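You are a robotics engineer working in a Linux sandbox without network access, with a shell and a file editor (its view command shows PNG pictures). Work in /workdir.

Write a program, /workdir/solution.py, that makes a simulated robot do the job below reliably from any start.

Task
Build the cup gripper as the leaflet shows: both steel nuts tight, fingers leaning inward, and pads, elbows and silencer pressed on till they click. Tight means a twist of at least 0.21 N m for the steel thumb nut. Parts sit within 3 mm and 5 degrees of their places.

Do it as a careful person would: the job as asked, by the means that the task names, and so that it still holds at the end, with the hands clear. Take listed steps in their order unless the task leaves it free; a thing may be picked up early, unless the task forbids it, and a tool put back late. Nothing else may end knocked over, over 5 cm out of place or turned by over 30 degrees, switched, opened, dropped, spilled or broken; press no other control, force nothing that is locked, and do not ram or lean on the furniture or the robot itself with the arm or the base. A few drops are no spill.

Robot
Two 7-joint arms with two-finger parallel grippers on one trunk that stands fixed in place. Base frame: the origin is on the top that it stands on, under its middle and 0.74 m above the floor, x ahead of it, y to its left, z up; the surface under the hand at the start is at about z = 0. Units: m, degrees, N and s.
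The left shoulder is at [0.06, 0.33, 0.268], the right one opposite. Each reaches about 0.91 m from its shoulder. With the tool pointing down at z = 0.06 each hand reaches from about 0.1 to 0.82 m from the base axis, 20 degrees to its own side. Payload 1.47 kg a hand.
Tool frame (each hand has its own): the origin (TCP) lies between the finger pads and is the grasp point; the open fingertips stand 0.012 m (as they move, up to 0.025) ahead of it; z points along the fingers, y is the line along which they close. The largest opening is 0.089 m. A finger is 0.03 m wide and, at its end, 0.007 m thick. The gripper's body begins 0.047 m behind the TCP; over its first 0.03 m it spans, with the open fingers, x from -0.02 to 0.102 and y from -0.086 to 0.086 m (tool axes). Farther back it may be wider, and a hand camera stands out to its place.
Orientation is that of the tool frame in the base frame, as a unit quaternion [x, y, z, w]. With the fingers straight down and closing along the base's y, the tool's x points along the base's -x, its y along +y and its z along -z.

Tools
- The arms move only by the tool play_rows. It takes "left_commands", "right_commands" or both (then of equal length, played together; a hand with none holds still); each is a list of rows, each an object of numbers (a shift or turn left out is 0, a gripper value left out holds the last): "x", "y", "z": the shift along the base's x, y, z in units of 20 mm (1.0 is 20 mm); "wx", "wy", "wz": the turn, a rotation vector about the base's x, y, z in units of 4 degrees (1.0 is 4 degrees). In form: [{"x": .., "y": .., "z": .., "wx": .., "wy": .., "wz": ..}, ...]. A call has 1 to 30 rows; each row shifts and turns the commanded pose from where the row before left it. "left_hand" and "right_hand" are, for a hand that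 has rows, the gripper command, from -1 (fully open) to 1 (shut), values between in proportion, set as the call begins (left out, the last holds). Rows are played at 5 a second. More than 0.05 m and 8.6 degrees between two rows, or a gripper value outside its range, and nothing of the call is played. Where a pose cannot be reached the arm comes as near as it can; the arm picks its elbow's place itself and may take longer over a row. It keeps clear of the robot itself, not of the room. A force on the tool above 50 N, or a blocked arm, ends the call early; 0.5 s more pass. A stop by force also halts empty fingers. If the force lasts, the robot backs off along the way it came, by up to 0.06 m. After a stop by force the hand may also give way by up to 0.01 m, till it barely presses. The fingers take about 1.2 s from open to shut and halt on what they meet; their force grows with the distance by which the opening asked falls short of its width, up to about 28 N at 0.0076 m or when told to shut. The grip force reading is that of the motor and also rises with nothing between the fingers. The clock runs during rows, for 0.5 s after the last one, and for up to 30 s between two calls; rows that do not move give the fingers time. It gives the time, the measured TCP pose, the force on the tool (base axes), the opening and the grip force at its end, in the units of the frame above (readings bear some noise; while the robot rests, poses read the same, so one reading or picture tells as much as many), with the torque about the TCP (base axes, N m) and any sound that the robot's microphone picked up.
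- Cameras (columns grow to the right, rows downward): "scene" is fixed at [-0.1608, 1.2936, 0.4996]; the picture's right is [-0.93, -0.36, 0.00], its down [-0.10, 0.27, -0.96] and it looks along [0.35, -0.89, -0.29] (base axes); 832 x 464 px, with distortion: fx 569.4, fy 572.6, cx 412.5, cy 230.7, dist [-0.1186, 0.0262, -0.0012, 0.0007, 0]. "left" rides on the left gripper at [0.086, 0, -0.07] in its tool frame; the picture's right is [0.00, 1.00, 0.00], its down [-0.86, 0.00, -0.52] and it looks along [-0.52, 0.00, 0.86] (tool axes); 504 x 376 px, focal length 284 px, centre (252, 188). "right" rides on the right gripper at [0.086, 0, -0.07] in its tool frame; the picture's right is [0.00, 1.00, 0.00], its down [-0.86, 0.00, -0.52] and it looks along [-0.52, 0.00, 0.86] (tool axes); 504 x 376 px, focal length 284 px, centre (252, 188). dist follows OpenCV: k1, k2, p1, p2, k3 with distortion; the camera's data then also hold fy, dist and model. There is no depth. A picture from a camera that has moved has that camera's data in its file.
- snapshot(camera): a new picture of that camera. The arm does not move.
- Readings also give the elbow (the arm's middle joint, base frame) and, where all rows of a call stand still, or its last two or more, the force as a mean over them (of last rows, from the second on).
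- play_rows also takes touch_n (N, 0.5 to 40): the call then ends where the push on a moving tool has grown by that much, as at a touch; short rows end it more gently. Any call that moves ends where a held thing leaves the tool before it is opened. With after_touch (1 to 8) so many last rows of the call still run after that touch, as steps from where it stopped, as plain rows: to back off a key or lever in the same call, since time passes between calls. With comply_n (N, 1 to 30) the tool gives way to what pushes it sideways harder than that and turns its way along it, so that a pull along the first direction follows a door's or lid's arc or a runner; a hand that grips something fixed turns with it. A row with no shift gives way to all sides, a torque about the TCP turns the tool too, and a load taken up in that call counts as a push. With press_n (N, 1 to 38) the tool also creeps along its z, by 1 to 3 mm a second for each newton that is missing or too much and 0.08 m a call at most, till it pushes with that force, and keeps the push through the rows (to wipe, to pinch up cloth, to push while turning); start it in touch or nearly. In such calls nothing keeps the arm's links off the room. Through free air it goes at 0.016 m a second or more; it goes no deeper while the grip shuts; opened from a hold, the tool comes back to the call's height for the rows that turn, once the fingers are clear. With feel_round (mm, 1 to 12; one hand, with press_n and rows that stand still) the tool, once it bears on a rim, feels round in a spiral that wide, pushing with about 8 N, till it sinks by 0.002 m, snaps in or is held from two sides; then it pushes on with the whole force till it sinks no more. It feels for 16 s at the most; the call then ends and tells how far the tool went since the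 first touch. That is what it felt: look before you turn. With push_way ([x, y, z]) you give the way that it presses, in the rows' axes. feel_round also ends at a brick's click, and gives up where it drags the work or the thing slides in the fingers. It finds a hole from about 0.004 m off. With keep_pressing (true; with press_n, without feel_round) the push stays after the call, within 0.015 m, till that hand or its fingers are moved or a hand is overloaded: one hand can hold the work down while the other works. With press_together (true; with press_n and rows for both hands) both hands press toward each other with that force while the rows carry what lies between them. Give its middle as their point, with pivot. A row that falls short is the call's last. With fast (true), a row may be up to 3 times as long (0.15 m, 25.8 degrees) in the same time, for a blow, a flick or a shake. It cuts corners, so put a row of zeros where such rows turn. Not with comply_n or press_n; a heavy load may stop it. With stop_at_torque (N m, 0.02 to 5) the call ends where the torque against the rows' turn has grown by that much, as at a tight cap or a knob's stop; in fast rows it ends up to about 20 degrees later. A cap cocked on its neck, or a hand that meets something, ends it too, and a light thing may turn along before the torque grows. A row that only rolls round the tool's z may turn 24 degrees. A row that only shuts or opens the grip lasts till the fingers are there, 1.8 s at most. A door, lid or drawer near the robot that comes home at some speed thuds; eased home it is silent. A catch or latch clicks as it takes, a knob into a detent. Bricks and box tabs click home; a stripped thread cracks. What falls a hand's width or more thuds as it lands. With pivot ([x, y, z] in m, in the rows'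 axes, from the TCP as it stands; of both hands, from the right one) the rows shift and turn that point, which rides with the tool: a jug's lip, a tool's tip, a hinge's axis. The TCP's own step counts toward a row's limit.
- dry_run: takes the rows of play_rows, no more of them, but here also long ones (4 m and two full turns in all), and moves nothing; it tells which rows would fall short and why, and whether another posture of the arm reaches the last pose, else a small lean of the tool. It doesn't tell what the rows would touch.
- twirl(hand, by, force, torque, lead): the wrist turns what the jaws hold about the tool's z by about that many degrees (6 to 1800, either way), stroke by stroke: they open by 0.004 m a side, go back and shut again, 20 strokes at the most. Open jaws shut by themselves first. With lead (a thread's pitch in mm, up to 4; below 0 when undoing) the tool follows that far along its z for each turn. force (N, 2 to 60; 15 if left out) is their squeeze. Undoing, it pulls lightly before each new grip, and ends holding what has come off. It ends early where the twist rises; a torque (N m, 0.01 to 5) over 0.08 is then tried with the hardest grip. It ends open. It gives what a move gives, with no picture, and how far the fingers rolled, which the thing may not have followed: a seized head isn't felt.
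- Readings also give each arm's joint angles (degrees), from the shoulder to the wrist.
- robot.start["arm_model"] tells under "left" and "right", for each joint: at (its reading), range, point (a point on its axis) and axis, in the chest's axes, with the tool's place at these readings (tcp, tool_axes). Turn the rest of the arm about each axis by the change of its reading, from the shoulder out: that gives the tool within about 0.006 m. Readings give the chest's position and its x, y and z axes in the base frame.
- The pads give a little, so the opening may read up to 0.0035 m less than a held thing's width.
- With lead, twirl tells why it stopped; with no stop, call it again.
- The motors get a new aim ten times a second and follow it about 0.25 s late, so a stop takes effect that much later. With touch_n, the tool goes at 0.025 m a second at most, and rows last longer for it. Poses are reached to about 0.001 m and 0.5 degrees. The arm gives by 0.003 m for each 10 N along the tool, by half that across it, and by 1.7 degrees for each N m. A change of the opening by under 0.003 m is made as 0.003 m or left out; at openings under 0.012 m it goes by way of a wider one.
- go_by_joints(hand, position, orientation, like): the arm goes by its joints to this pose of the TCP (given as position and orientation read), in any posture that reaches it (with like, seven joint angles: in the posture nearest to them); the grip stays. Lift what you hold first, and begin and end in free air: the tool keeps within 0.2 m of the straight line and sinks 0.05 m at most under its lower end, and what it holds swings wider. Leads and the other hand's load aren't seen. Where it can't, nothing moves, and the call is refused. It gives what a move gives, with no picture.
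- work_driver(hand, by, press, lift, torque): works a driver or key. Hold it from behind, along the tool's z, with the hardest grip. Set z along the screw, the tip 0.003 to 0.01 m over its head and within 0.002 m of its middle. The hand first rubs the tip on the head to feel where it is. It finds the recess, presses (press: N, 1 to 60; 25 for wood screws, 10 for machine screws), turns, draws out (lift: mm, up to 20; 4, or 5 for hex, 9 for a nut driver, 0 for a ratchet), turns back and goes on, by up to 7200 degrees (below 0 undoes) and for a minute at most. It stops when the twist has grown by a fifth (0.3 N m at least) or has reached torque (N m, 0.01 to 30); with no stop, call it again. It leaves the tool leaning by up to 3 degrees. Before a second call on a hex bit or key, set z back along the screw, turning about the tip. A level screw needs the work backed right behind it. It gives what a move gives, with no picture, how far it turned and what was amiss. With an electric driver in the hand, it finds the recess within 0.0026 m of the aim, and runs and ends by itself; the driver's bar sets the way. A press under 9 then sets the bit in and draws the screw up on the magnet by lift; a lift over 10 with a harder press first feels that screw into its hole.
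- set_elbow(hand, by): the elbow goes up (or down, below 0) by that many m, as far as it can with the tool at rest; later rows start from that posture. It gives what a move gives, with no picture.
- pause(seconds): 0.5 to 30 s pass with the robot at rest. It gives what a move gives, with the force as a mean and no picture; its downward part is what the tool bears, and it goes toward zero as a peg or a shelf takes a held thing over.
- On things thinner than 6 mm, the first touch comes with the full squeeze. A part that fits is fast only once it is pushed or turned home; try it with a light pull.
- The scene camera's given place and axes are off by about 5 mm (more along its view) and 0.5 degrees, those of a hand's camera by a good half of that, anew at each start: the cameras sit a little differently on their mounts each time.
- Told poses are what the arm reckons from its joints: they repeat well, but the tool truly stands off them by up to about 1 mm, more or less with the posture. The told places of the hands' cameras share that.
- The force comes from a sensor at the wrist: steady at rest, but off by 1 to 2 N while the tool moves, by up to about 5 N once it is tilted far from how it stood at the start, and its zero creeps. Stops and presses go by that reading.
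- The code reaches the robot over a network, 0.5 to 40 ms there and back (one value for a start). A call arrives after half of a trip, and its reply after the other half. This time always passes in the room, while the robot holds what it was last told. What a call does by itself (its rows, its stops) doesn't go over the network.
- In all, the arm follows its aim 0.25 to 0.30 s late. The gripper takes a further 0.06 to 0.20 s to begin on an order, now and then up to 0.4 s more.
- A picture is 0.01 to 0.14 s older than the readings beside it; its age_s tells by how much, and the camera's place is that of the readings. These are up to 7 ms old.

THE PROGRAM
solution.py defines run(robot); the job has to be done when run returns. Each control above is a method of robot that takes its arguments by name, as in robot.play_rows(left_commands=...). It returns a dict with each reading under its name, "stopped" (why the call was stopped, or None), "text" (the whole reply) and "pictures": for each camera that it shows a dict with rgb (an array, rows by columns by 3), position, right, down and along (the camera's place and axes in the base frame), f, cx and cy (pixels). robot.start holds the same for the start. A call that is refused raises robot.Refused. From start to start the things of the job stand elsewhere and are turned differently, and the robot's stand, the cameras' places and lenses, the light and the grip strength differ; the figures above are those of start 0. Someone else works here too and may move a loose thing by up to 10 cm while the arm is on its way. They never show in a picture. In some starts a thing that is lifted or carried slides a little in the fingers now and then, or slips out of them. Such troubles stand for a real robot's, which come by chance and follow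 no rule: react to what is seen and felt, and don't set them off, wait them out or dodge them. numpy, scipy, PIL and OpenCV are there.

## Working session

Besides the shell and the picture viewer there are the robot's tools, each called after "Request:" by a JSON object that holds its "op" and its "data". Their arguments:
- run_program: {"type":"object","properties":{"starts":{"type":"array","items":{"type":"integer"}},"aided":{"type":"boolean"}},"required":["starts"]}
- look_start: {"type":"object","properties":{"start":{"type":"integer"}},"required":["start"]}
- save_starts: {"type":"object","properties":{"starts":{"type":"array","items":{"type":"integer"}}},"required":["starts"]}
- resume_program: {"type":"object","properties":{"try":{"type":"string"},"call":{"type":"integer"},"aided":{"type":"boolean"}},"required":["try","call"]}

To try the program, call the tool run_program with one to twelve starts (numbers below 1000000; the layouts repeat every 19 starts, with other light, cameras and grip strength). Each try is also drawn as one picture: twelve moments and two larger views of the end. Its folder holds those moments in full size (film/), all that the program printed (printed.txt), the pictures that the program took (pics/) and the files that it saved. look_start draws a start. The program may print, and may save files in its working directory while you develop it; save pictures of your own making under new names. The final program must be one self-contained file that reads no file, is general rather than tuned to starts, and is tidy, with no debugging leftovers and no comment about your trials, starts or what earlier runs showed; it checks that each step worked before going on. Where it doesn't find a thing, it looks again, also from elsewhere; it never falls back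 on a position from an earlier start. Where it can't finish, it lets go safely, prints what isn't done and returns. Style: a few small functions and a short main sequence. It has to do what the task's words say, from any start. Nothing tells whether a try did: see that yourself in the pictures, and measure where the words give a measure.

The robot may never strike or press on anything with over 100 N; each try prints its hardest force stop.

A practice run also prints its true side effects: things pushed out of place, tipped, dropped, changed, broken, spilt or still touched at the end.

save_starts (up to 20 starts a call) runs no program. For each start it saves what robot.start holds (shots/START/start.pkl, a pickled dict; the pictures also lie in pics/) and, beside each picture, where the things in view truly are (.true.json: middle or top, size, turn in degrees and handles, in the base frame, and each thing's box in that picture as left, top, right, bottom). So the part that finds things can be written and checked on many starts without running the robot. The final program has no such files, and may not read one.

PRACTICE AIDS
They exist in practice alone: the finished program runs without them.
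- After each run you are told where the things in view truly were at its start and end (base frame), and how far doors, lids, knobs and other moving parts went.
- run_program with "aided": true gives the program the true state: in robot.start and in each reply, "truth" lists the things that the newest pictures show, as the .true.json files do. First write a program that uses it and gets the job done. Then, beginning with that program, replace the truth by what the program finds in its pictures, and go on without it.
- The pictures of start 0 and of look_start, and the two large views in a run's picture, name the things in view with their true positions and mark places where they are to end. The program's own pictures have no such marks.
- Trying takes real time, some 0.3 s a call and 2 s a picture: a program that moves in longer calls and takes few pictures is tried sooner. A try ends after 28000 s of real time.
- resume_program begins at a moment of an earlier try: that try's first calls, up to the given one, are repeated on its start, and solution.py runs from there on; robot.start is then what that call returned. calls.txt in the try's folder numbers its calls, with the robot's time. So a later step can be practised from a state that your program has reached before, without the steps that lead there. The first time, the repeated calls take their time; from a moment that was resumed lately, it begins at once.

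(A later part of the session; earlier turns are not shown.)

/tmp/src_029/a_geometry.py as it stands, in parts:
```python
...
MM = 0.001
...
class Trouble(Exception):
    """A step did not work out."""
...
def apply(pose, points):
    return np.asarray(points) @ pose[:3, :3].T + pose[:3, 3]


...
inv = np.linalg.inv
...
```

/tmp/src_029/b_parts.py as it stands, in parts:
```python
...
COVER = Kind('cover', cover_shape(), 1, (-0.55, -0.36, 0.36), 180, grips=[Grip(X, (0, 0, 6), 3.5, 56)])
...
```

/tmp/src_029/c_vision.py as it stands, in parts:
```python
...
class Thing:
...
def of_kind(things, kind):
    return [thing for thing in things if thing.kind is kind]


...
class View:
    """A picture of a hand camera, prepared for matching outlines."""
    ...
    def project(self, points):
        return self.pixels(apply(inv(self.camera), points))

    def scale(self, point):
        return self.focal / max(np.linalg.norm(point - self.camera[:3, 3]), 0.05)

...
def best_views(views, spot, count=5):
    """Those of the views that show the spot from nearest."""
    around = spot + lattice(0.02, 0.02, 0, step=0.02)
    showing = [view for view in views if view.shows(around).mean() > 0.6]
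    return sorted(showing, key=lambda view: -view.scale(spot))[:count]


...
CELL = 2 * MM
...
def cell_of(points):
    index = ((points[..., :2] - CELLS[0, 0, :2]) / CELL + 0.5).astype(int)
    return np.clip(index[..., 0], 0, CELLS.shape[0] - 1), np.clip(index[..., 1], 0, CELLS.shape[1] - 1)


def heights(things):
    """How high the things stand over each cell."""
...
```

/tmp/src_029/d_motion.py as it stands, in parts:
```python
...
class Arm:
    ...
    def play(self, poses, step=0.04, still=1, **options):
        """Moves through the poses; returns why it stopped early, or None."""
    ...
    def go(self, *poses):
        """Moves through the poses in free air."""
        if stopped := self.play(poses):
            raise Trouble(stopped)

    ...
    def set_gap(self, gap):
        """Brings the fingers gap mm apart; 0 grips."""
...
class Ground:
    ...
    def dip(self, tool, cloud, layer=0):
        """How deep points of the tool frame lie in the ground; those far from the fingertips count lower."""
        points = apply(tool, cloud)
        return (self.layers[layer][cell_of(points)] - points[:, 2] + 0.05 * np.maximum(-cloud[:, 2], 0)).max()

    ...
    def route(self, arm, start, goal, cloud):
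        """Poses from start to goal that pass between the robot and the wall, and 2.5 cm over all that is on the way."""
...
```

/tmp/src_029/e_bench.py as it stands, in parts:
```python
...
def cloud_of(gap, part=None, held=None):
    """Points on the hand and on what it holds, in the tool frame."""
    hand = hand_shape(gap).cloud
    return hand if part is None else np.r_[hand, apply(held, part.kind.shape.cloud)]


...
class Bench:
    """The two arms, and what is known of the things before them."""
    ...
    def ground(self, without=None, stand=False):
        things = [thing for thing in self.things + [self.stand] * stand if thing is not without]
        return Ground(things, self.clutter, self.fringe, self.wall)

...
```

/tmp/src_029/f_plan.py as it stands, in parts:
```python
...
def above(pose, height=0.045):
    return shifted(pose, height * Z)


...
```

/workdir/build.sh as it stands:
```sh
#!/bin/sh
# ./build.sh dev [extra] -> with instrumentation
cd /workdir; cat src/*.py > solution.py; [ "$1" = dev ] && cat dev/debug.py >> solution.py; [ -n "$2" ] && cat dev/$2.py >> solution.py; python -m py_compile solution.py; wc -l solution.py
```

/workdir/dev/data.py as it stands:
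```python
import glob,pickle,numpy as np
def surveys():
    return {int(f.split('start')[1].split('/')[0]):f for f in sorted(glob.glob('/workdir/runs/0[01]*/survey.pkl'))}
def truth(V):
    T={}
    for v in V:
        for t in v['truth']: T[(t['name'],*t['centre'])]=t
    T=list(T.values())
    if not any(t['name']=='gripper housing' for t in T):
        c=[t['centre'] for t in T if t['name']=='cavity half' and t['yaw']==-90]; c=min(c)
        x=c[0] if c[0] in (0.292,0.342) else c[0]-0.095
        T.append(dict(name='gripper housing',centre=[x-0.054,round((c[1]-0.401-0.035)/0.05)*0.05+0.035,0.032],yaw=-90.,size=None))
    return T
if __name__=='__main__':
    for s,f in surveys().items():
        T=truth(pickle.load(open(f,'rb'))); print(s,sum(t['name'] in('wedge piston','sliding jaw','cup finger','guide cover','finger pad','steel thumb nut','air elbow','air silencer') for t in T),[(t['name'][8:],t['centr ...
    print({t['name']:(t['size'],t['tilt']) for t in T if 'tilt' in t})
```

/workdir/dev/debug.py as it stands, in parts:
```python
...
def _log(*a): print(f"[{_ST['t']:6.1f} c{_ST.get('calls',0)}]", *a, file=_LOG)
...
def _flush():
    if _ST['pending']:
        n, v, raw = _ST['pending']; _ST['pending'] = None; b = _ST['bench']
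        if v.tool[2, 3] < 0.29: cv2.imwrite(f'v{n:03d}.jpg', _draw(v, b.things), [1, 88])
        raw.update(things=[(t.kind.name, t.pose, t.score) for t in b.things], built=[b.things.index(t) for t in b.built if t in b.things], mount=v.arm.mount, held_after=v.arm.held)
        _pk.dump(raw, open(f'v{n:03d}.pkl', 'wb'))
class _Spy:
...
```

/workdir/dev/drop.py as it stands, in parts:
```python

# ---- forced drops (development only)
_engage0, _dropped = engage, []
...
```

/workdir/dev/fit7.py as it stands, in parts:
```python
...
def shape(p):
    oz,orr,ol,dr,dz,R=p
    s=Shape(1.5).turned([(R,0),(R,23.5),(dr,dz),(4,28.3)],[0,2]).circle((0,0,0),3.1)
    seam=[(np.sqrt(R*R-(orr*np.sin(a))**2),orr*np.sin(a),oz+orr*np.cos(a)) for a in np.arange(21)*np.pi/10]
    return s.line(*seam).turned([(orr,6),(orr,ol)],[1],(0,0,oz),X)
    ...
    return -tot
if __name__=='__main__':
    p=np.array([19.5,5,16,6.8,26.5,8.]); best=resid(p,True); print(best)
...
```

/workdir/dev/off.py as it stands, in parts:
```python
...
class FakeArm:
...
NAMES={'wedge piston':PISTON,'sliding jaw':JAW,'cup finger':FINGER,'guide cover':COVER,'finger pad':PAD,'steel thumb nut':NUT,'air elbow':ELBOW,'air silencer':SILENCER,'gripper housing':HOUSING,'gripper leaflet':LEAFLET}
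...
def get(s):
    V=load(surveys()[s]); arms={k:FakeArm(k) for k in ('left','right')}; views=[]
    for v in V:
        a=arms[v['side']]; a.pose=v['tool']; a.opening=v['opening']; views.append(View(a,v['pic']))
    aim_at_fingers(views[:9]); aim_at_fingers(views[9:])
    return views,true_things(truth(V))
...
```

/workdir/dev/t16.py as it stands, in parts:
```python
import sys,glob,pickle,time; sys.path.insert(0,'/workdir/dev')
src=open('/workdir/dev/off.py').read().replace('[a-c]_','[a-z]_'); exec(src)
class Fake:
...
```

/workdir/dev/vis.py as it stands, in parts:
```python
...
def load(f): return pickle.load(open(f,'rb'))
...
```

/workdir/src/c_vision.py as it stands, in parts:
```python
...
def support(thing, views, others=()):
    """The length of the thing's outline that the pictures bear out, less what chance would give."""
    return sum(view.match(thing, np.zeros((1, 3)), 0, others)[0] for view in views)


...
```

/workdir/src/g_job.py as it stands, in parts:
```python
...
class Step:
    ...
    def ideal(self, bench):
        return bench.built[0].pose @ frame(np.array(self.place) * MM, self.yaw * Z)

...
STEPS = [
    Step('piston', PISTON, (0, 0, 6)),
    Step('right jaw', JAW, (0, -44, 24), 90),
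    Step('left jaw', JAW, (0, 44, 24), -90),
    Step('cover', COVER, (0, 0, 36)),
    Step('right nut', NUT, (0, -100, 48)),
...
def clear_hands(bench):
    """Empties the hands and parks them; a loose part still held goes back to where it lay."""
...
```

```bash
cd /workdir && cat > dev/drop2.py <<'E'

# ---- forced drops over or beside the housing (development only)
_engage0, _dropped, _EARLY = engage, [], EARLYFLAG
_rng = None
def engage(bench, arm, step, target):
    global _rng
    _rng = _rng or np.random.default_rng(int(bench.robot.start['pictures']['left']['rgb'].sum()) + SEED)
    early = STEPS.index(step) < 4
    if early == _EARLY and _dropped.count(step) < (3 if step.kind is COVER else 1):
        _dropped.append(step)
        rim = bench.ground(arm.load).dip(target, arm.load.kind.shape.cloud, 2)
        way = bench.ground(arm.load).route(arm, arm.pose, above(target @ inv(arm.held), rim + 0.025), cloud_of(round(arm.opening / MM), arm.load, arm.held))
        room = cv2.distanceTransform((heights(bench.built) == 0).astype('uint8'), cv2.DIST_L2, 5) * CELL
        ok = [i for i in range(len(way) - 2) if room[cell_of(way[i + 1][:3, 3])] < (0.07 if step.kind is COVER else 0.035)]
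        i = _rng.choice(ok) if ok else max(len(way) - 3, 0)
        arm.go(*way[:i + 1]); _log('DROP', step.name, apply(inv(bench.built[0].pose), (arm.pose @ arm.held)[:3, 3]) * 1000)
        arm.play(way[i + 1:i + 3], step=0.012, **{arm.side + '_hand': float(1 - 2 * (arm.opening / MM + 6) / 88.8)})
        arm.play([], still=5); arm.go(above(arm.pose, 0.03)); arm.set_gap(0)
        _ST['watch'] = step; _ST['fails'] = 0
        raise Trouble('forced drop')
    return _engage0(bench, arm, step, target)
_survey0 = Bench.survey
def _survey(b):
    n0 = _ST['n']; _ST['fails'] = _ST.get('fails', 0) + 1
    if _ST['fails'] > 3: raise _GiveUp()
    try: _survey0(b)
    finally:
        if _ST.get('watch'):
            _flush(); name = _ST['watch'].kind.name; T = {}
            for n in range(n0 + 1, _ST['n'] + 1):
                for t in _pk.load(open(f'v{n:03d}.pkl', 'rb'))['truth'] or []:
                    if t['name'].endswith(name): T[tuple(t['centre'])] = t
            _log('TRUTH', f'v{n0 + 1}', name, ' | '.join(f"{apply(inv(b.built[0].pose), t['centre']) * 1000} tilt {t['tilt']} yaw {t['yaw']}" for t in T.values()))
            _ST['watch'] = None
Bench.survey = _survey
class _GiveUp(Exception): pass
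_install0 = install
def install(bench, step):
    n = STEPS.index(step); _ST['fails'] = 0
    if _EARLY and n > 3: return False
    if step.parent and bench.built[step.parent] not in bench.things: ok = False
    else:
        try: ok = _install0(bench, step)
        except _GiveUp: ok = False
    _log('RESULT', step.name, ok)
    if not ok and n > 3:
        with suppress(Trouble): clear_hands(bench)
        if len(bench.built) <= n + 1: bench.built.append(Thing(step.kind, step.ideal(bench)))
        if len(of_kind(bench.things, step.kind)) < step.kind.count: step.kind.count -= 1
        return True
    return ok
E
sed 's/EARLYFLAG/True/; s/SEED/1/' dev/drop2.py > dev/drop_e.py; sed 's/EARLYFLAG/False/; s/SEED/1/' dev/drop2.py > dev/drop_l.py; ./build.sh dev drop_e
```

```text
1646 solution.py
```

Request:
{"op": "run_program", "data": {"starts": [38,44,46,47,48,49,50,51], "aided": true}}

```text
start 38: the program ran to its end; ended at 377 s after 160 calls; force stops 0; side effects: none; picture: runs/030_start38/film.png
truly, at the start (base frame, m): wedge piston middle [0.397, 0.438, 0.024], turned -155.0 degrees; sliding jaw middle [0.162, 0.008, 0.021], turned 101.0 degrees; cup finger middle [0.395, -0.035, 0.038], turned 47.0 degrees; sliding jaw middle [0.445, -0.237, 0.021], turned 122.0 degrees; cup finger middle [0.15, 0.24, 0.038], turned 120.0 degrees; guide cover middle [0.391, 0.18, 0.006], turned 91.0 degrees; finger pad middle [0.45, -0.155, 0.013], turned -9.0 degrees; finger pad middle [0.07, -0.155, 0.013], turned 40.0 degrees; steel thumb nut middle [0.286, -0.097, 0.011], turned 131.0 degrees; air elbow middle [0.194, 0.233, 0.007], turned 171.0 degrees; steel thumb nut middle [0.354, -0.102, 0.011], turned -20.0 degrees; air elbow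 middle [0.483, 0.407, 0.007], turned -142.0 degrees; air silencer middle [0.308, 0.433, 0.01], turned -114.0 degrees; gripper leaflet middle [0.592, 0.116, 0.133], turned -89.0 degrees; gripper housing middle [0.288, 0.185, 0.032], turned -90.0 degrees; cavity half middle [0.342, 0.587, 0.044], turned -90.0 degrees
truly, at the end (base frame, m): wedge piston middle [0.376, 0.285, 0.036], turned 159.0 degrees; sliding jaw middle [0.162, 0.008, 0.021], turned 101.0 degrees; cup finger middle [0.395, -0.035, 0.038], turned 47.0 degrees; sliding jaw middle [0.445, -0.237, 0.021], turned 122.0 degrees; cup finger middle [0.15, 0.24, 0.038], turned 120.0 degrees; guide cover middle [0.391, 0.18, 0.006], turned 91.0 degrees; finger pad middle [0.45, -0.155, 0.013], turned -9.0 degrees; finger pad middle [0.07, -0.155, 0.013], turned 40.0 degrees; steel thumb nut middle [0.286, -0.097, 0.011], turned 131.0 degrees; air elbow middle [0.194, 0.233, 0.007], turned 171.0 degrees; steel thumb nut middle [0.354, -0.102, 0.011], turned -20.0 degrees; air elbow middle [0.483, 0.407, 0.007], turned -142.0 degrees; air silencer middle [0.308, 0.433, 0.01], turned -114.0 degrees; cavity half middle [0.342, 0.587, 0.044], turned -90.0 degrees; cavity half middle [0.342, 0.662, 0.044], turned 90.0 degrees; cavity half middle [0.437, 0.587, 0.044], turned -90.0 degrees
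piston: stopped in row 14 (left hand): the held thing left the tool; the commanded pose is now the measured one
Not done: piston, right jaw, left jaw, cover, right nut, left nut, silencer, right elbow, left elbow, right finger, left finger, right pad, left pad

start 44: the program ran to its end; ended at 533 s after 240 calls; force stops 0; side effects: none; picture: runs/030_start44/film.png
truly, at the start (base frame, m): wedge piston middle [0.244, 0.386, 0.024], turned 170.0 degrees; sliding jaw middle [0.177, -0.116, 0.021], turned -91.0 degrees; cup finger middle [0.123, -0.032, 0.038], turned 176.0 degrees; sliding jaw middle [0.234, -0.236, 0.021], turned 4.0 degrees; cup finger middle [0.081, -0.105, 0.038], turned -142.0 degrees; guide cover middle [0.371, 0.082, 0.006], turned 76.0 degrees; finger pad middle [0.426, -0.064, 0.013], turned -24.0 degrees; finger pad middle [0.369, -0.221, 0.013], turned -57.0 degrees; steel thumb nut middle [0.354, -0.118, 0.011], turned -79.0 degrees; air elbow middle [0.296, 0.269, 0.007], turned 151.0 degrees; steel thumb nut middle [0.249, -0.122, 0.011], turned -113.0 degrees; air elbow middle [0.229, 0.23, 0.007], turned -107.0 degrees; air silencer middle [0.091, 0.181, 0.01], turned -85.0 degrees; gripper leaflet middle [0.57, 0.124, 0.133], turned -87.0 degrees; cavity half middle [0.387, 0.486, 0.044], turned -90.0 degrees; cavity half middle [0.292, 0.486, 0.044], turned -90.0 degrees
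truly, at the end (base frame, m): wedge piston middle [0.327, 0.136, 0.012], turned 95.0 degrees; sliding jaw middle [0.177, -0.116, 0.021], turned -91.0 degrees; cup finger middle [0.123, -0.032, 0.038], turned 176.0 degrees; sliding jaw middle [0.234, -0.236, 0.021], turned 4.0 degrees; cup finger middle [0.081, -0.105, 0.038], turned -142.0 degrees; guide cover middle [0.371, 0.082, 0.006], turned 76.0 degrees; finger pad middle [0.426, -0.064, 0.013], turned -24.0 degrees; finger pad middle [0.369, -0.221, 0.013], turned -57.0 degrees; steel thumb nut middle [0.354, -0.118, 0.011], turned -79.0 degrees; air elbow middle [0.296, 0.269, 0.007], turned 151.0 degrees; steel thumb nut middle [0.249, -0.122, 0.011], turned -113.0 degrees; air elbow middle [0.229, 0.23, 0.007], turned -107.0 degrees; air silencer middle [0.091, 0.181, 0.01], turned -85.0 degrees; cavity half middle [0.292, 0.562, 0.044], turned 90.0 degrees; guide bush middle [0.357, 0.675, 0.05], turned -90.0 degrees; core pin middle [0.357, 0.725, 0.072], turned -90.0 degrees
piston: forced drop
piston: no arm can carry the piston
piston: no arm can carry the piston
piston: no arm can carry the piston
Not done: piston, right jaw, left jaw, cover, right nut, left nut, silencer, right elbow, left elbow, right finger, left finger, right pad, left pad

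start 46: the program ran to its end; ended at 496 s after 210 calls; force stops 0; side effects: none; picture: runs/030_start46/film.png
truly, at the start (base frame, m): wedge piston middle [0.3, 0.289, 0.024], turned 124.0 degrees; sliding jaw middle [0.37, -0.145, 0.021], turned 9.0 degrees; cup finger middle [0.293, -0.263, 0.038], turned -10.0 degrees; sliding jaw middle [0.215, -0.288, 0.021], turned 114.0 degrees; cup finger middle [0.167, -0.053, 0.038], turned 77.0 degrees; guide cover middle [0.354, 0.106, 0.006], turned -84.0 degrees; finger pad middle [0.257, -0.192, 0.013], turned 77.0 degrees; finger pad middle [0.304, -0.054, 0.013], turned -160.0 degrees; air elbow middle [0.355, 0.292, 0.007], turned 53.0 degrees; steel thumb nut middle [0.231, -0.063, 0.011], turned -57.0 degrees; air elbow middle [0.442, 0.275, 0.007], turned 103.0 degrees; air silencer middle [0.343, 0.368, 0.01], turned 121.0 degrees; cavity half middle [0.387, 0.536, 0.044], turned -90.0 degrees; gripper leaflet middle [0.563, 0.024, 0.133], turned -91.0 degrees; cavity half middle [0.387, 0.612, 0.044], turned 90.0 degrees; cavity half middle [0.292, 0.536, 0.044], turned -90.0 degrees
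truly, at the end (base frame, m): wedge piston middle [0.317, 0.182, 0.02], turned 92.0 degrees; sliding jaw middle [0.37, -0.145, 0.021], turned 9.0 degrees; cup finger middle [0.293, -0.263, 0.038], turned -10.0 degrees; sliding jaw middle [0.215, -0.288, 0.021], turned 114.0 degrees; cup finger middle [0.167, -0.053, 0.038], turned 77.0 degrees; guide cover middle [0.355, 0.106, 0.006], turned -84.0 degrees; finger pad middle [0.257, -0.192, 0.013], turned 77.0 degrees; finger pad middle [0.304, -0.054, 0.013], turned -160.0 degrees; steel thumb nut middle [0.074, -0.101, 0.011], turned -53.0 degrees; air elbow middle [0.355, 0.292, 0.007], turned 53.0 degrees; steel thumb nut middle [0.231, -0.063, 0.011], turned -57.0 degrees; air elbow middle [0.442, 0.275, 0.007], turned 103.0 degrees; air silencer middle [0.343, 0.368, 0.01], turned 121.0 degrees; cavity half middle [0.292, 0.612, 0.044], turned 90.0 degrees; cavity half middle [0.292, 0.536, 0.044], turned -90.0 degrees; cavity half middle [0.387, 0.612, 0.044], turned 90.0 degrees
piston: forced drop
Not done: piston, right jaw, left jaw, cover, right nut, left nut, silencer, right elbow, left elbow, right finger, left finger, right pad, left pad

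start 47: the program ran to its end; ended at 498 s after 212 calls; force stops 0; side effects: none; picture: runs/030_start47/film.png
truly, at the start (base frame, m): wedge piston middle [0.471, 0.205, 0.024], turned -70.0 degrees; sliding jaw middle [0.262, -0.19, 0.021], turned -97.0 degrees; cup finger middle [0.383, -0.102, 0.038], turned -78.0 degrees; sliding jaw middle [0.369, -0.249, 0.021], turned -47.0 degrees; cup finger middle [0.176, -0.252, 0.038], turned -45.0 degrees; guide cover middle [0.348, 0.084, 0.006], turned 98.0 degrees; finger pad middle [0.485, -0.345, 0.013], turned -132.0 degrees; finger pad middle [0.227, -0.327, 0.013], turned 113.0 degrees; steel thumb nut middle [0.381, -0.402, 0.011], turned 61.0 degrees; air elbow middle [0.202, -0.168, 0.007], turned 60.0 degrees; steel thumb nut middle [0.106, -0.171, 0.011], turned -126.0 degrees; air elbow middle [0.147, -0.011, 0.007], turned 107.0 degrees; air silencer middle [0.323, 0.303, 0.01], turned 12.0 degrees; gripper leaflet middle [0.565, -0.091, 0.133], turned -87.0 degrees; gripper housing middle [0.238, 0.035, 0.032], turned -90.0 degrees; cavity half middle [0.387, 0.437, 0.044], turned -90.0 degrees
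truly, at the end (base frame, m): wedge piston middle [0.318, 0.061, 0.017], turned 122.0 degrees; sliding jaw middle [0.262, -0.19, 0.021], turned -97.0 degrees; cup finger middle [0.383, -0.102, 0.038], turned -78.0 degrees; sliding jaw middle [0.369, -0.249, 0.021], turned -47.0 degrees; cup finger middle [0.176, -0.252, 0.038], turned -45.0 degrees; guide cover middle [0.349, 0.084, 0.006], turned 99.0 degrees; finger pad middle [0.485, -0.345, 0.013], turned -132.0 degrees; finger pad middle [0.227, -0.327, 0.013], turned 113.0 degrees; steel thumb nut middle [0.381, -0.402, 0.011], turned 61.0 degrees; air elbow middle [0.202, -0.168, 0.007], turned 60.0 degrees; steel thumb nut middle [0.106, -0.171, 0.011], turned -126.0 degrees; air elbow middle [0.147, -0.011, 0.007], turned 107.0 degrees; air silencer middle [0.323, 0.303, 0.01], turned 12.0 degrees; core pin middle [0.357, 0.675, 0.072], turned -90.0 degrees; guide bush middle [0.357, 0.625, 0.05], turned -90.0 degrees; core pin middle [0.357, 0.725, 0.072], turned -90.0 degrees
piston: forced drop
Not done: piston, right jaw, left jaw, cover, right nut, left nut, silencer, right elbow, left elbow, right finger, left finger, right pad, left pad

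start 48: the program ran to its end; ended at 507 s after 212 calls; force stops 0; side effects: none; picture: runs/030_start48/film.png
truly, at the start (base frame, m): wedge piston middle [0.366, 0.156, 0.024], turned 62.0 degrees; sliding jaw middle [0.195, -0.176, 0.021], turned 155.0 degrees; cup finger middle [0.215, -0.406, 0.038], turned -124.0 degrees; sliding jaw middle [0.467, -0.391, 0.021], turned 31.0 degrees; cup finger middle [0.122, -0.237, 0.038], turned -66.0 degrees; guide cover middle [0.348, -0.001, 0.006], turned -89.0 degrees; finger pad middle [0.153, -0.109, 0.013], turned 52.0 degrees; finger pad middle [0.416, -0.117, 0.013], turned -173.0 degrees; steel thumb nut middle [0.368, -0.178, 0.011], turned 28.0 degrees; air elbow middle [0.252, 0.146, 0.007], turned 121.0 degrees; steel thumb nut middle [0.329, -0.354, 0.011], turned 113.0 degrees; air elbow middle [0.184, 0.19, 0.007], turned -169.0 degrees; air silencer middle [0.108, 0.016, 0.01], turned -122.0 degrees; gripper leaflet middle [0.565, -0.022, 0.133], turned -90.0 degrees; gripper housing middle [0.238, -0.015, 0.032], turned -90.0 degrees; cavity half middle [0.387, 0.387, 0.044], turned -90.0 degrees
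truly, at the end (base frame, m): wedge piston middle [0.245, 0.005, 0.043], turned 65.0 degrees; sliding jaw middle [0.195, -0.176, 0.021], turned 155.0 degrees; cup finger middle [0.215, -0.406, 0.038], turned -124.0 degrees; sliding jaw middle [0.467, -0.391, 0.021], turned 31.0 degrees; cup finger middle [0.122, -0.237, 0.038], turned -66.0 degrees; guide cover middle [0.348, -0.001, 0.006], turned -89.0 degrees; finger pad middle [0.153, -0.109, 0.013], turned 52.0 degrees; finger pad middle [0.416, -0.117, 0.013], turned -173.0 degrees; steel thumb nut middle [0.368, -0.178, 0.011], turned 28.0 degrees; air elbow middle [0.252, 0.146, 0.007], turned 121.0 degrees; steel thumb nut middle [0.329, -0.354, 0.011], turned 113.0 degrees; air elbow middle [0.184, 0.19, 0.007], turned -169.0 degrees; air silencer middle [0.108, 0.016, 0.01], turned -122.0 degrees; core pin middle [0.357, 0.625, 0.072], turned -90.0 degrees; core pin middle [0.357, 0.675, 0.072], turned -90.0 degrees; guide bush middle [0.357, 0.575, 0.05], turned -90.0 degrees
piston: forced drop
Not done: piston, right jaw, left jaw, cover, right nut, left nut, silencer, right elbow, left elbow, right finger, left finger, right pad, left pad

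start 49: the program ran to its end; ended at 792 s after 359 calls; force stops 0; side effects: none; picture: runs/030_start49/film.png
truly, at the start (base frame, m): wedge piston middle [0.397, 0.245, 0.024], turned 24.0 degrees; sliding jaw middle [0.031, -0.205, 0.021], turned -50.0 degrees; cup finger middle [0.253, -0.261, 0.038], turned -91.0 degrees; sliding jaw middle [0.138, -0.006, 0.021], turned -136.0 degrees; cup finger middle [0.1, 0.079, 0.038], turned -57.0 degrees; guide cover middle [0.343, 0.011, 0.006], turned 94.0 degrees; finger pad middle [0.295, -0.215, 0.013], turned -117.0 degrees; finger pad middle [0.238, -0.12, 0.013], turned 97.0 degrees; steel thumb nut middle [0.347, -0.225, 0.011], turned 30.0 degrees; air elbow middle [0.24, 0.234, 0.007], turned 67.0 degrees; steel thumb nut middle [0.425, -0.025, 0.011], turned 23.0 degrees; air elbow middle [0.448, 0.311, 0.007], turned -39.0 degrees; air silencer middle [0.316, 0.227, 0.01], turned 4.0 degrees; cavity half middle [0.387, 0.437, 0.044], turned -90.0 degrees; cavity half middle [0.387, 0.512, 0.044], turned 90.0 degrees; gripper leaflet middle [0.57, -0.019, 0.133], turned -92.0 degrees
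truly, at the end (base frame, m): wedge piston middle [0.257, 0.035, 0.03], turned 96.0 degrees; sliding jaw middle [0.031, -0.205, 0.021], turned -50.0 degrees; cup finger middle [0.253, -0.261, 0.038], turned -91.0 degrees; sliding jaw middle [0.249, -0.005, 0.046], turned -99.0 degrees; cup finger middle [0.1, 0.079, 0.038], turned -57.0 degrees; guide cover middle [0.343, 0.011, 0.006], turned 94.0 degrees; finger pad middle [0.295, -0.215, 0.013], turned -117.0 degrees; finger pad middle [0.238, -0.12, 0.013], turned 97.0 degrees; steel thumb nut middle [0.347, -0.225, 0.011], turned 30.0 degrees; air elbow middle [0.24, 0.234, 0.007], turned 67.0 degrees; steel thumb nut middle [0.425, -0.025, 0.011], turned 23.0 degrees; air elbow middle [0.448, 0.311, 0.007], turned -39.0 degrees; air silencer middle [0.316, 0.227, 0.01], turned 4.0 degrees; core pin middle [0.357, 0.675, 0.072], turned -90.0 degrees; guide bush middle [0.357, 0.625, 0.05], turned -90.0 degrees; core pin middle [0.357, 0.725, 0.072], turned -90.0 degrees
piston: forced drop
right jaw: forced drop
Not done: right jaw, left jaw, cover, right nut, left nut, silencer, right elbow, left elbow, right finger, left finger, right pad, left pad

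start 50: the program ran to its end; ended at 511 s after 217 calls; force stops 0; side effects: none; picture: runs/030_start50/film.png
truly, at the start (base frame, m): wedge piston middle [0.428, 0.289, 0.024], turned 176.0 degrees; sliding jaw middle [0.14, -0.077, 0.021], turned 54.0 degrees; cup finger middle [0.372, 0.111, 0.038], turned -153.0 degrees; sliding jaw middle [0.274, -0.227, 0.021], turned 14.0 degrees; cup finger middle [0.187, -0.227, 0.038], turned 87.0 degrees; guide cover middle [0.387, -0.145, 0.006], turned -87.0 degrees; finger pad middle [0.573, -0.355, 0.013], turned -98.0 degrees; finger pad middle [0.297, -0.441, 0.013], turned -135.0 degrees; steel thumb nut middle [0.362, -0.34, 0.011], turned 20.0 degrees; air elbow middle [0.133, 0.017, 0.007], turned -130.0 degrees; steel thumb nut middle [0.47, -0.089, 0.011], turned 49.0 degrees; air elbow middle [0.412, 0.022, 0.007], turned 49.0 degrees; air silencer middle [0.125, 0.161, 0.01], turned 29.0 degrees; gripper leaflet middle [0.611, -0.054, 0.133], turned -90.0 degrees; gripper housing middle [0.288, -0.015, 0.032], turned -90.0 degrees; cavity half middle [0.342, 0.387, 0.044], turned -90.0 degrees
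truly, at the end (base frame, m): wedge piston middle [0.352, 0.118, 0.012], turned -125.0 degrees; sliding jaw middle [0.14, -0.077, 0.021], turned 54.0 degrees; cup finger middle [0.373, 0.135, 0.038], turned 150.0 degrees; sliding jaw middle [0.274, -0.227, 0.021], turned 14.0 degrees; cup finger middle [0.187, -0.227, 0.038], turned 87.0 degrees; guide cover middle [0.387, -0.145, 0.006], turned -87.0 degrees; finger pad middle [0.573, -0.355, 0.013], turned -98.0 degrees; finger pad middle [0.297, -0.441, 0.013], turned -135.0 degrees; steel thumb nut middle [0.362, -0.34, 0.011], turned 20.0 degrees; air elbow middle [0.133, 0.017, 0.007], turned -130.0 degrees; steel thumb nut middle [0.47, -0.089, 0.011], turned 49.0 degrees; air elbow middle [0.412, 0.022, 0.007], turned 49.0 degrees; air silencer middle [0.125, 0.161, 0.01], turned 29.0 degrees; core pin middle [0.407, 0.625, 0.072], turned -90.0 degrees; core pin middle [0.407, 0.675, 0.072], turned -90.0 degrees; guide bush middle [0.407, 0.575, 0.05], turned -90.0 degrees
piston: forced drop
piston: no arm can carry the piston
piston: no arm can carry the piston
piston: no arm can carry the piston
Not done: piston, right jaw, left jaw, cover, right nut, left nut, silencer, right elbow, left elbow, right finger, left finger, right pad, left pad

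start 51: the program ran to its end; ended at 517 s after 217 calls; force stops 0; side effects: none; picture: runs/030_start51/film.png
truly, at the start (base frame, m): wedge piston middle [0.294, 0.277, 0.024], turned -112.0 degrees; sliding jaw middle [0.069, -0.198, 0.021], turned 151.0 degrees; cup finger middle [0.086, -0.031, 0.038], turned -154.0 degrees; sliding jaw middle [0.215, -0.303, 0.021], turned 118.0 degrees; cup finger middle [0.309, -0.458, 0.038], turned -113.0 degrees; guide cover middle [0.359, 0.084, 0.006], turned -91.0 degrees; finger pad middle [0.298, -0.314, 0.013], turned -79.0 degrees; finger pad middle [0.443, -0.288, 0.013], turned 24.0 degrees; steel thumb nut middle [0.321, -0.228, 0.011], turned 101.0 degrees; air elbow middle [0.076, 0.052, 0.007], turned 22.0 degrees; steel thumb nut middle [0.372, -0.344, 0.011], turned 54.0 degrees; air elbow middle [0.25, 0.206, 0.007], turned -92.0 degrees; air silencer middle [0.204, 0.261, 0.01], turned -12.0 degrees; gripper leaflet middle [0.526, -0.032, 0.133], turned -95.0 degrees; gripper housing middle [0.238, -0.015, 0.032], turned -90.0 degrees; cavity half middle [0.387, 0.386, 0.044], turned -90.0 degrees
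truly, at the end (base frame, m): wedge piston middle [0.32, 0.083, 0.016], turned -113.0 degrees; sliding jaw middle [0.069, -0.198, 0.021], turned 151.0 degrees; cup finger middle [0.086, -0.031, 0.038], turned -154.0 degrees; sliding jaw middle [0.215, -0.303, 0.021], turned 118.0 degrees; cup finger middle [0.309, -0.458, 0.038], turned -113.0 degrees; guide cover middle [0.36, 0.084, 0.006], turned -91.0 degrees; finger pad middle [0.298, -0.314, 0.013], turned -79.0 degrees; finger pad middle [0.443, -0.288, 0.013], turned 24.0 degrees; steel thumb nut middle [0.321, -0.228, 0.011], turned 101.0 degrees; air elbow middle [0.076, 0.052, 0.007], turned 22.0 degrees; steel thumb nut middle [0.372, -0.344, 0.011], turned 54.0 degrees; air elbow middle [0.25, 0.206, 0.007], turned -92.0 degrees; air silencer middle [0.204, 0.261, 0.01], turned -12.0 degrees; core pin middle [0.357, 0.625, 0.072], turned -90.0 degrees; core pin middle [0.357, 0.675, 0.072], turned -90.0 degrees; guide bush middle [0.357, 0.575, 0.05], turned -90.0 degrees
piston: forced drop
piston: no arm can carry the piston
piston: no arm can carry the piston
Not done: piston, right jaw, left jaw, cover, right nut, left nut, silencer, right elbow, left elbow, right finger, left finger, right pad, left pad
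```

```bash
cd /workdir && grep -hE "DROP|TRUTH|RESULT" runs/030_start*/log.txt | cut -c1-200; cat > dev/scene.py <<'E'
"""dev/scene.py RUN... : crops round the fallen part for each forced drop"""
import sys,re
src=open('/workdir/dev/off.py').read().replace('[a-c]_','[a-z]_'); exec(src)
K={k.name:k for k in NAMES.values()}
def scenes(pattern):
    for f in sorted(glob.glob(f'/workdir/runs/{pattern}/log.txt')):
        for m in re.finditer(r'TRUTH v(\d+) (\w+)',open(f).read()): yield f[:-8],int(m[1]),m[2]
def scene(run,n0):
    D=[load(f'{run}/v{n:03d}.pkl') for n in range(n0,n0+18)]; arms={k:FakeArm(k) for k in ('left','right')}; views=[]
    for d in D:
        a=arms[d['side']]; a.pose=d['tool']; a.opening=d['opening']; a.mount=d['mount']; views.append(View(a,d['pic']))
    T={}
    for d in D:
        for t in d['truth'] or []: T[(t['name'],*t['centre'])]=t
    return views,D,list(T.values())
def fallen(name,D,T):
    d=D[0]; known=[Thing(K[k],p,s) for k,p,s in d['things']]; built=[known[i] for i in d['built']]
    c=[t for t in T if NAMES.get(t['name']) is K[name]]
    c=[t for t in c if not any(k.kind is K[name] and np.linalg.norm(k.middle-t['centre'])<0.006 for k in known)] or c
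    return known,built,c[0] if c else None
if __name__=='__main__':
    rows=[]
    for pat in sys.argv[1:]:
      for run,n0,name in scenes(pat):
        views,D,T=scene(run,n0); known,built,t=fallen(name,D,T)
        if not t: continue
        c=np.array(t['centre']); tiles=[]
        for v in best_views(views,c,12)[::5][:2]:
            u=v.project(c); r=v.scale(c)*(0.15 if name=='cover' else 0.07)
            M=np.array([[r/80,0,u[0]-r],[0,r/80,u[1]-r]]); a=cv2.warpAffine(v.picture['rgb'][:,:,::-1].copy(),M,(160,160),flags=cv2.INTER_CUBIC|cv2.WARP_INVERSE_MAP)
            tiles.append((255*(a/255)**0.6).astype('uint8'))
        a=np.hstack(tiles); cv2.putText(a,f"{run[14:].replace('_start',':')} v{n0} {name} t{t['tilt']}",(2,12),0,0.42,(0,255,255),1); rows.append(a)
    while len(rows)%4: rows.append(rows[0]*0)
    cv2.imwrite('/tmp/scene.png',np.vstack([np.hstack(rows[i:i+4]) for i in range(0,len(rows),4)]))
E
python dev/scene.py '030_*'
```

```text
[ 343.5 c158] RESULT piston False
[ 176.2 c87] DROP piston [38.4 33.9 60.2]
[ 276.9 c144] TRUTH v21 piston [70.4 50.6 11.4] tilt 106 yaw 95.0
[ 530.3 c238] RESULT piston False
[ 144.9 c63] DROP piston [28.8 50.1 59.4]
[ 246.4 c120] TRUTH v20 piston [60.8 46.5 19.5] tilt 77 yaw 92.0
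[ 462.8 c208] RESULT piston False
[ 149.9 c65] DROP piston [37.7 12.4 59.6]
[ 251.6 c122] TRUTH v20 piston [61.3 25.4 16.8] tilt 84 yaw 122.0
[ 465.0 c210] RESULT piston False
[ 152.8 c65] DROP piston [16.6 13.7 59.1]
[ 256.7 c122] TRUTH v20 piston [-12.1  20.1  43.5] tilt 79 yaw 65.0
[ 473.6 c210] RESULT piston False
[ 145.9 c63] DROP piston [69.  63.  59.6]
[ 247.7 c120] TRUTH v20 piston [133.2 150.4  12.2] tilt 106 yaw -106.0
[ 344.2 c167] RESULT piston True
[ 439.7 c212] DROP right jaw [  3.  -42.8  88. ]
[ 543.1 c269] TRUTH v44 jaw [-225.6 -240.6   21.5] tilt 0 yaw -50.0 | [ -7.7 -40.4  46.2] tilt 64 yaw -99.0
[ 759.1 c357] RESULT right jaw False
[ 150.5 c64] DROP piston [67.9 86.1 99.9]
[ 252.6 c121] TRUTH v20 piston [ 44.9 132.4  11.4] tilt 106 yaw -125.0
[ 507.5 c215] RESULT piston False
[ 159.3 c66] DROP piston [42.7 76.2 59.2]
[ 262.0 c123] TRUTH v20 piston [63.2 98.  16.3] tilt 86 yaw -113.0
[ 514.3 c215] RESULT piston FalseTraceback (most recent call last):
  File "/workdir/dev/scene.py", line 34, in <module>
    cv2.imwrite('/tmp/scene.png',np.vstack([np.hstack(rows[i:i+4]) for i in range(0,len(rows),4)]))
                                 ~~~~~~~~~^^^^^^^^^^^^^^^^^^^^^^^^^^^^^^^^^^^^^^^^^^^^^^^^^^^^^^^^
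    return _nx.concatenate(arrs, 0, dtype=dtype, casting=casting)
           ~~~~~~~~~~~~~~~^^^^^^^^^^^^^^^^^^^^^^^^^^^^^^^^^^^^^^^
ValueError: all the input array dimensions except for the concatenation axis must match exactly, but along dimension 1, the array at index 0 has size 1120 and the array at index 1 has size 1280
```

View /tmp/scene.png

```text
The path /tmp/scene.png does not exist. Please provide a valid path.
```

```bash
cd /workdir && sed -i 's/for v in best_views(views,c,12)\[::5\]\[:2\]:/for v in [best_views(views,c,12)[i] for i in (0,2)]:/' dev/scene.py && python dev/scene.py '030_*'
```

```text
(no output)
```

View /tmp/scene.png

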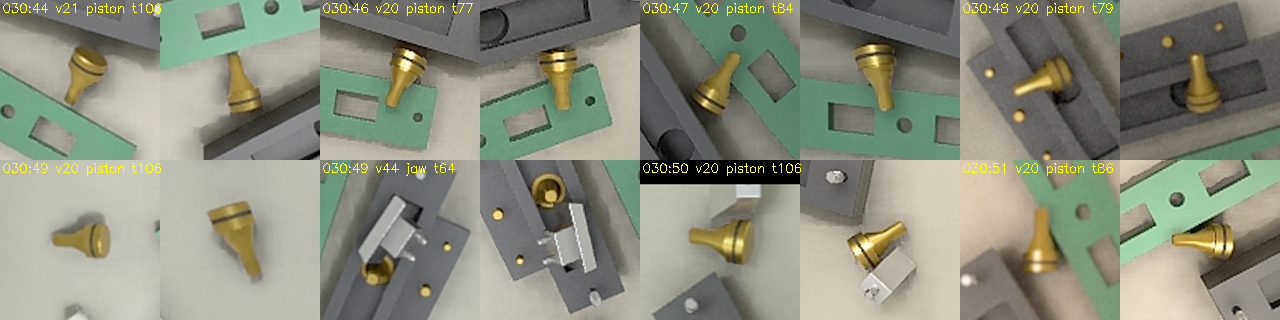

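```bash
cd /workdir
python - <<'E'
s=open('/workdir/dev/drop2.py').read()
s=s.replace("_engage0, _dropped, _EARLY = engage, [], EARLYFLAG","_engage0, _dropped, _WHICH, _LAST, _LIMIT = engage, [], WHICH, LAST, LIMIT")
s=s.replace("    early = STEPS.index(step) < 4\n    if early == _EARLY and","    if STEPS.index(step) in _WHICH and")
s=s.replace("_ST['watch'] = step; _ST['fails'] = 0","_ST['watch'] = step; _ST['fails'] = 4 - _LIMIT")
s=s.replace("if _ST['fails'] > 3:","if _ST['fails'] > 4:")
s=s.replace("if _EARLY and n > 3: return False","if n > _LAST: return False")
s=s.replace("if not ok and n > 3:","if not ok and n not in (0, 3):")
open('/workdir/dev/drop2.py','w').write(s)
E
cat > dev/mkdrop.sh <<'E'
#!/bin/sh
# mkdrop.sh "(3,)" LAST LIMIT SEED
cd /workdir; sed "s/, WHICH, LAST, LIMIT/, $1, $2, $3/; s/SEED/$4/" dev/drop2.py > dev/drop_x.py; ./build.sh dev drop_x
E
chmod +x dev/mkdrop.sh; rm dev/drop_e.py dev/drop_l.py; dev/mkdrop.sh "(3,)" 3 1 1
```

```text
1645 solution.py
```

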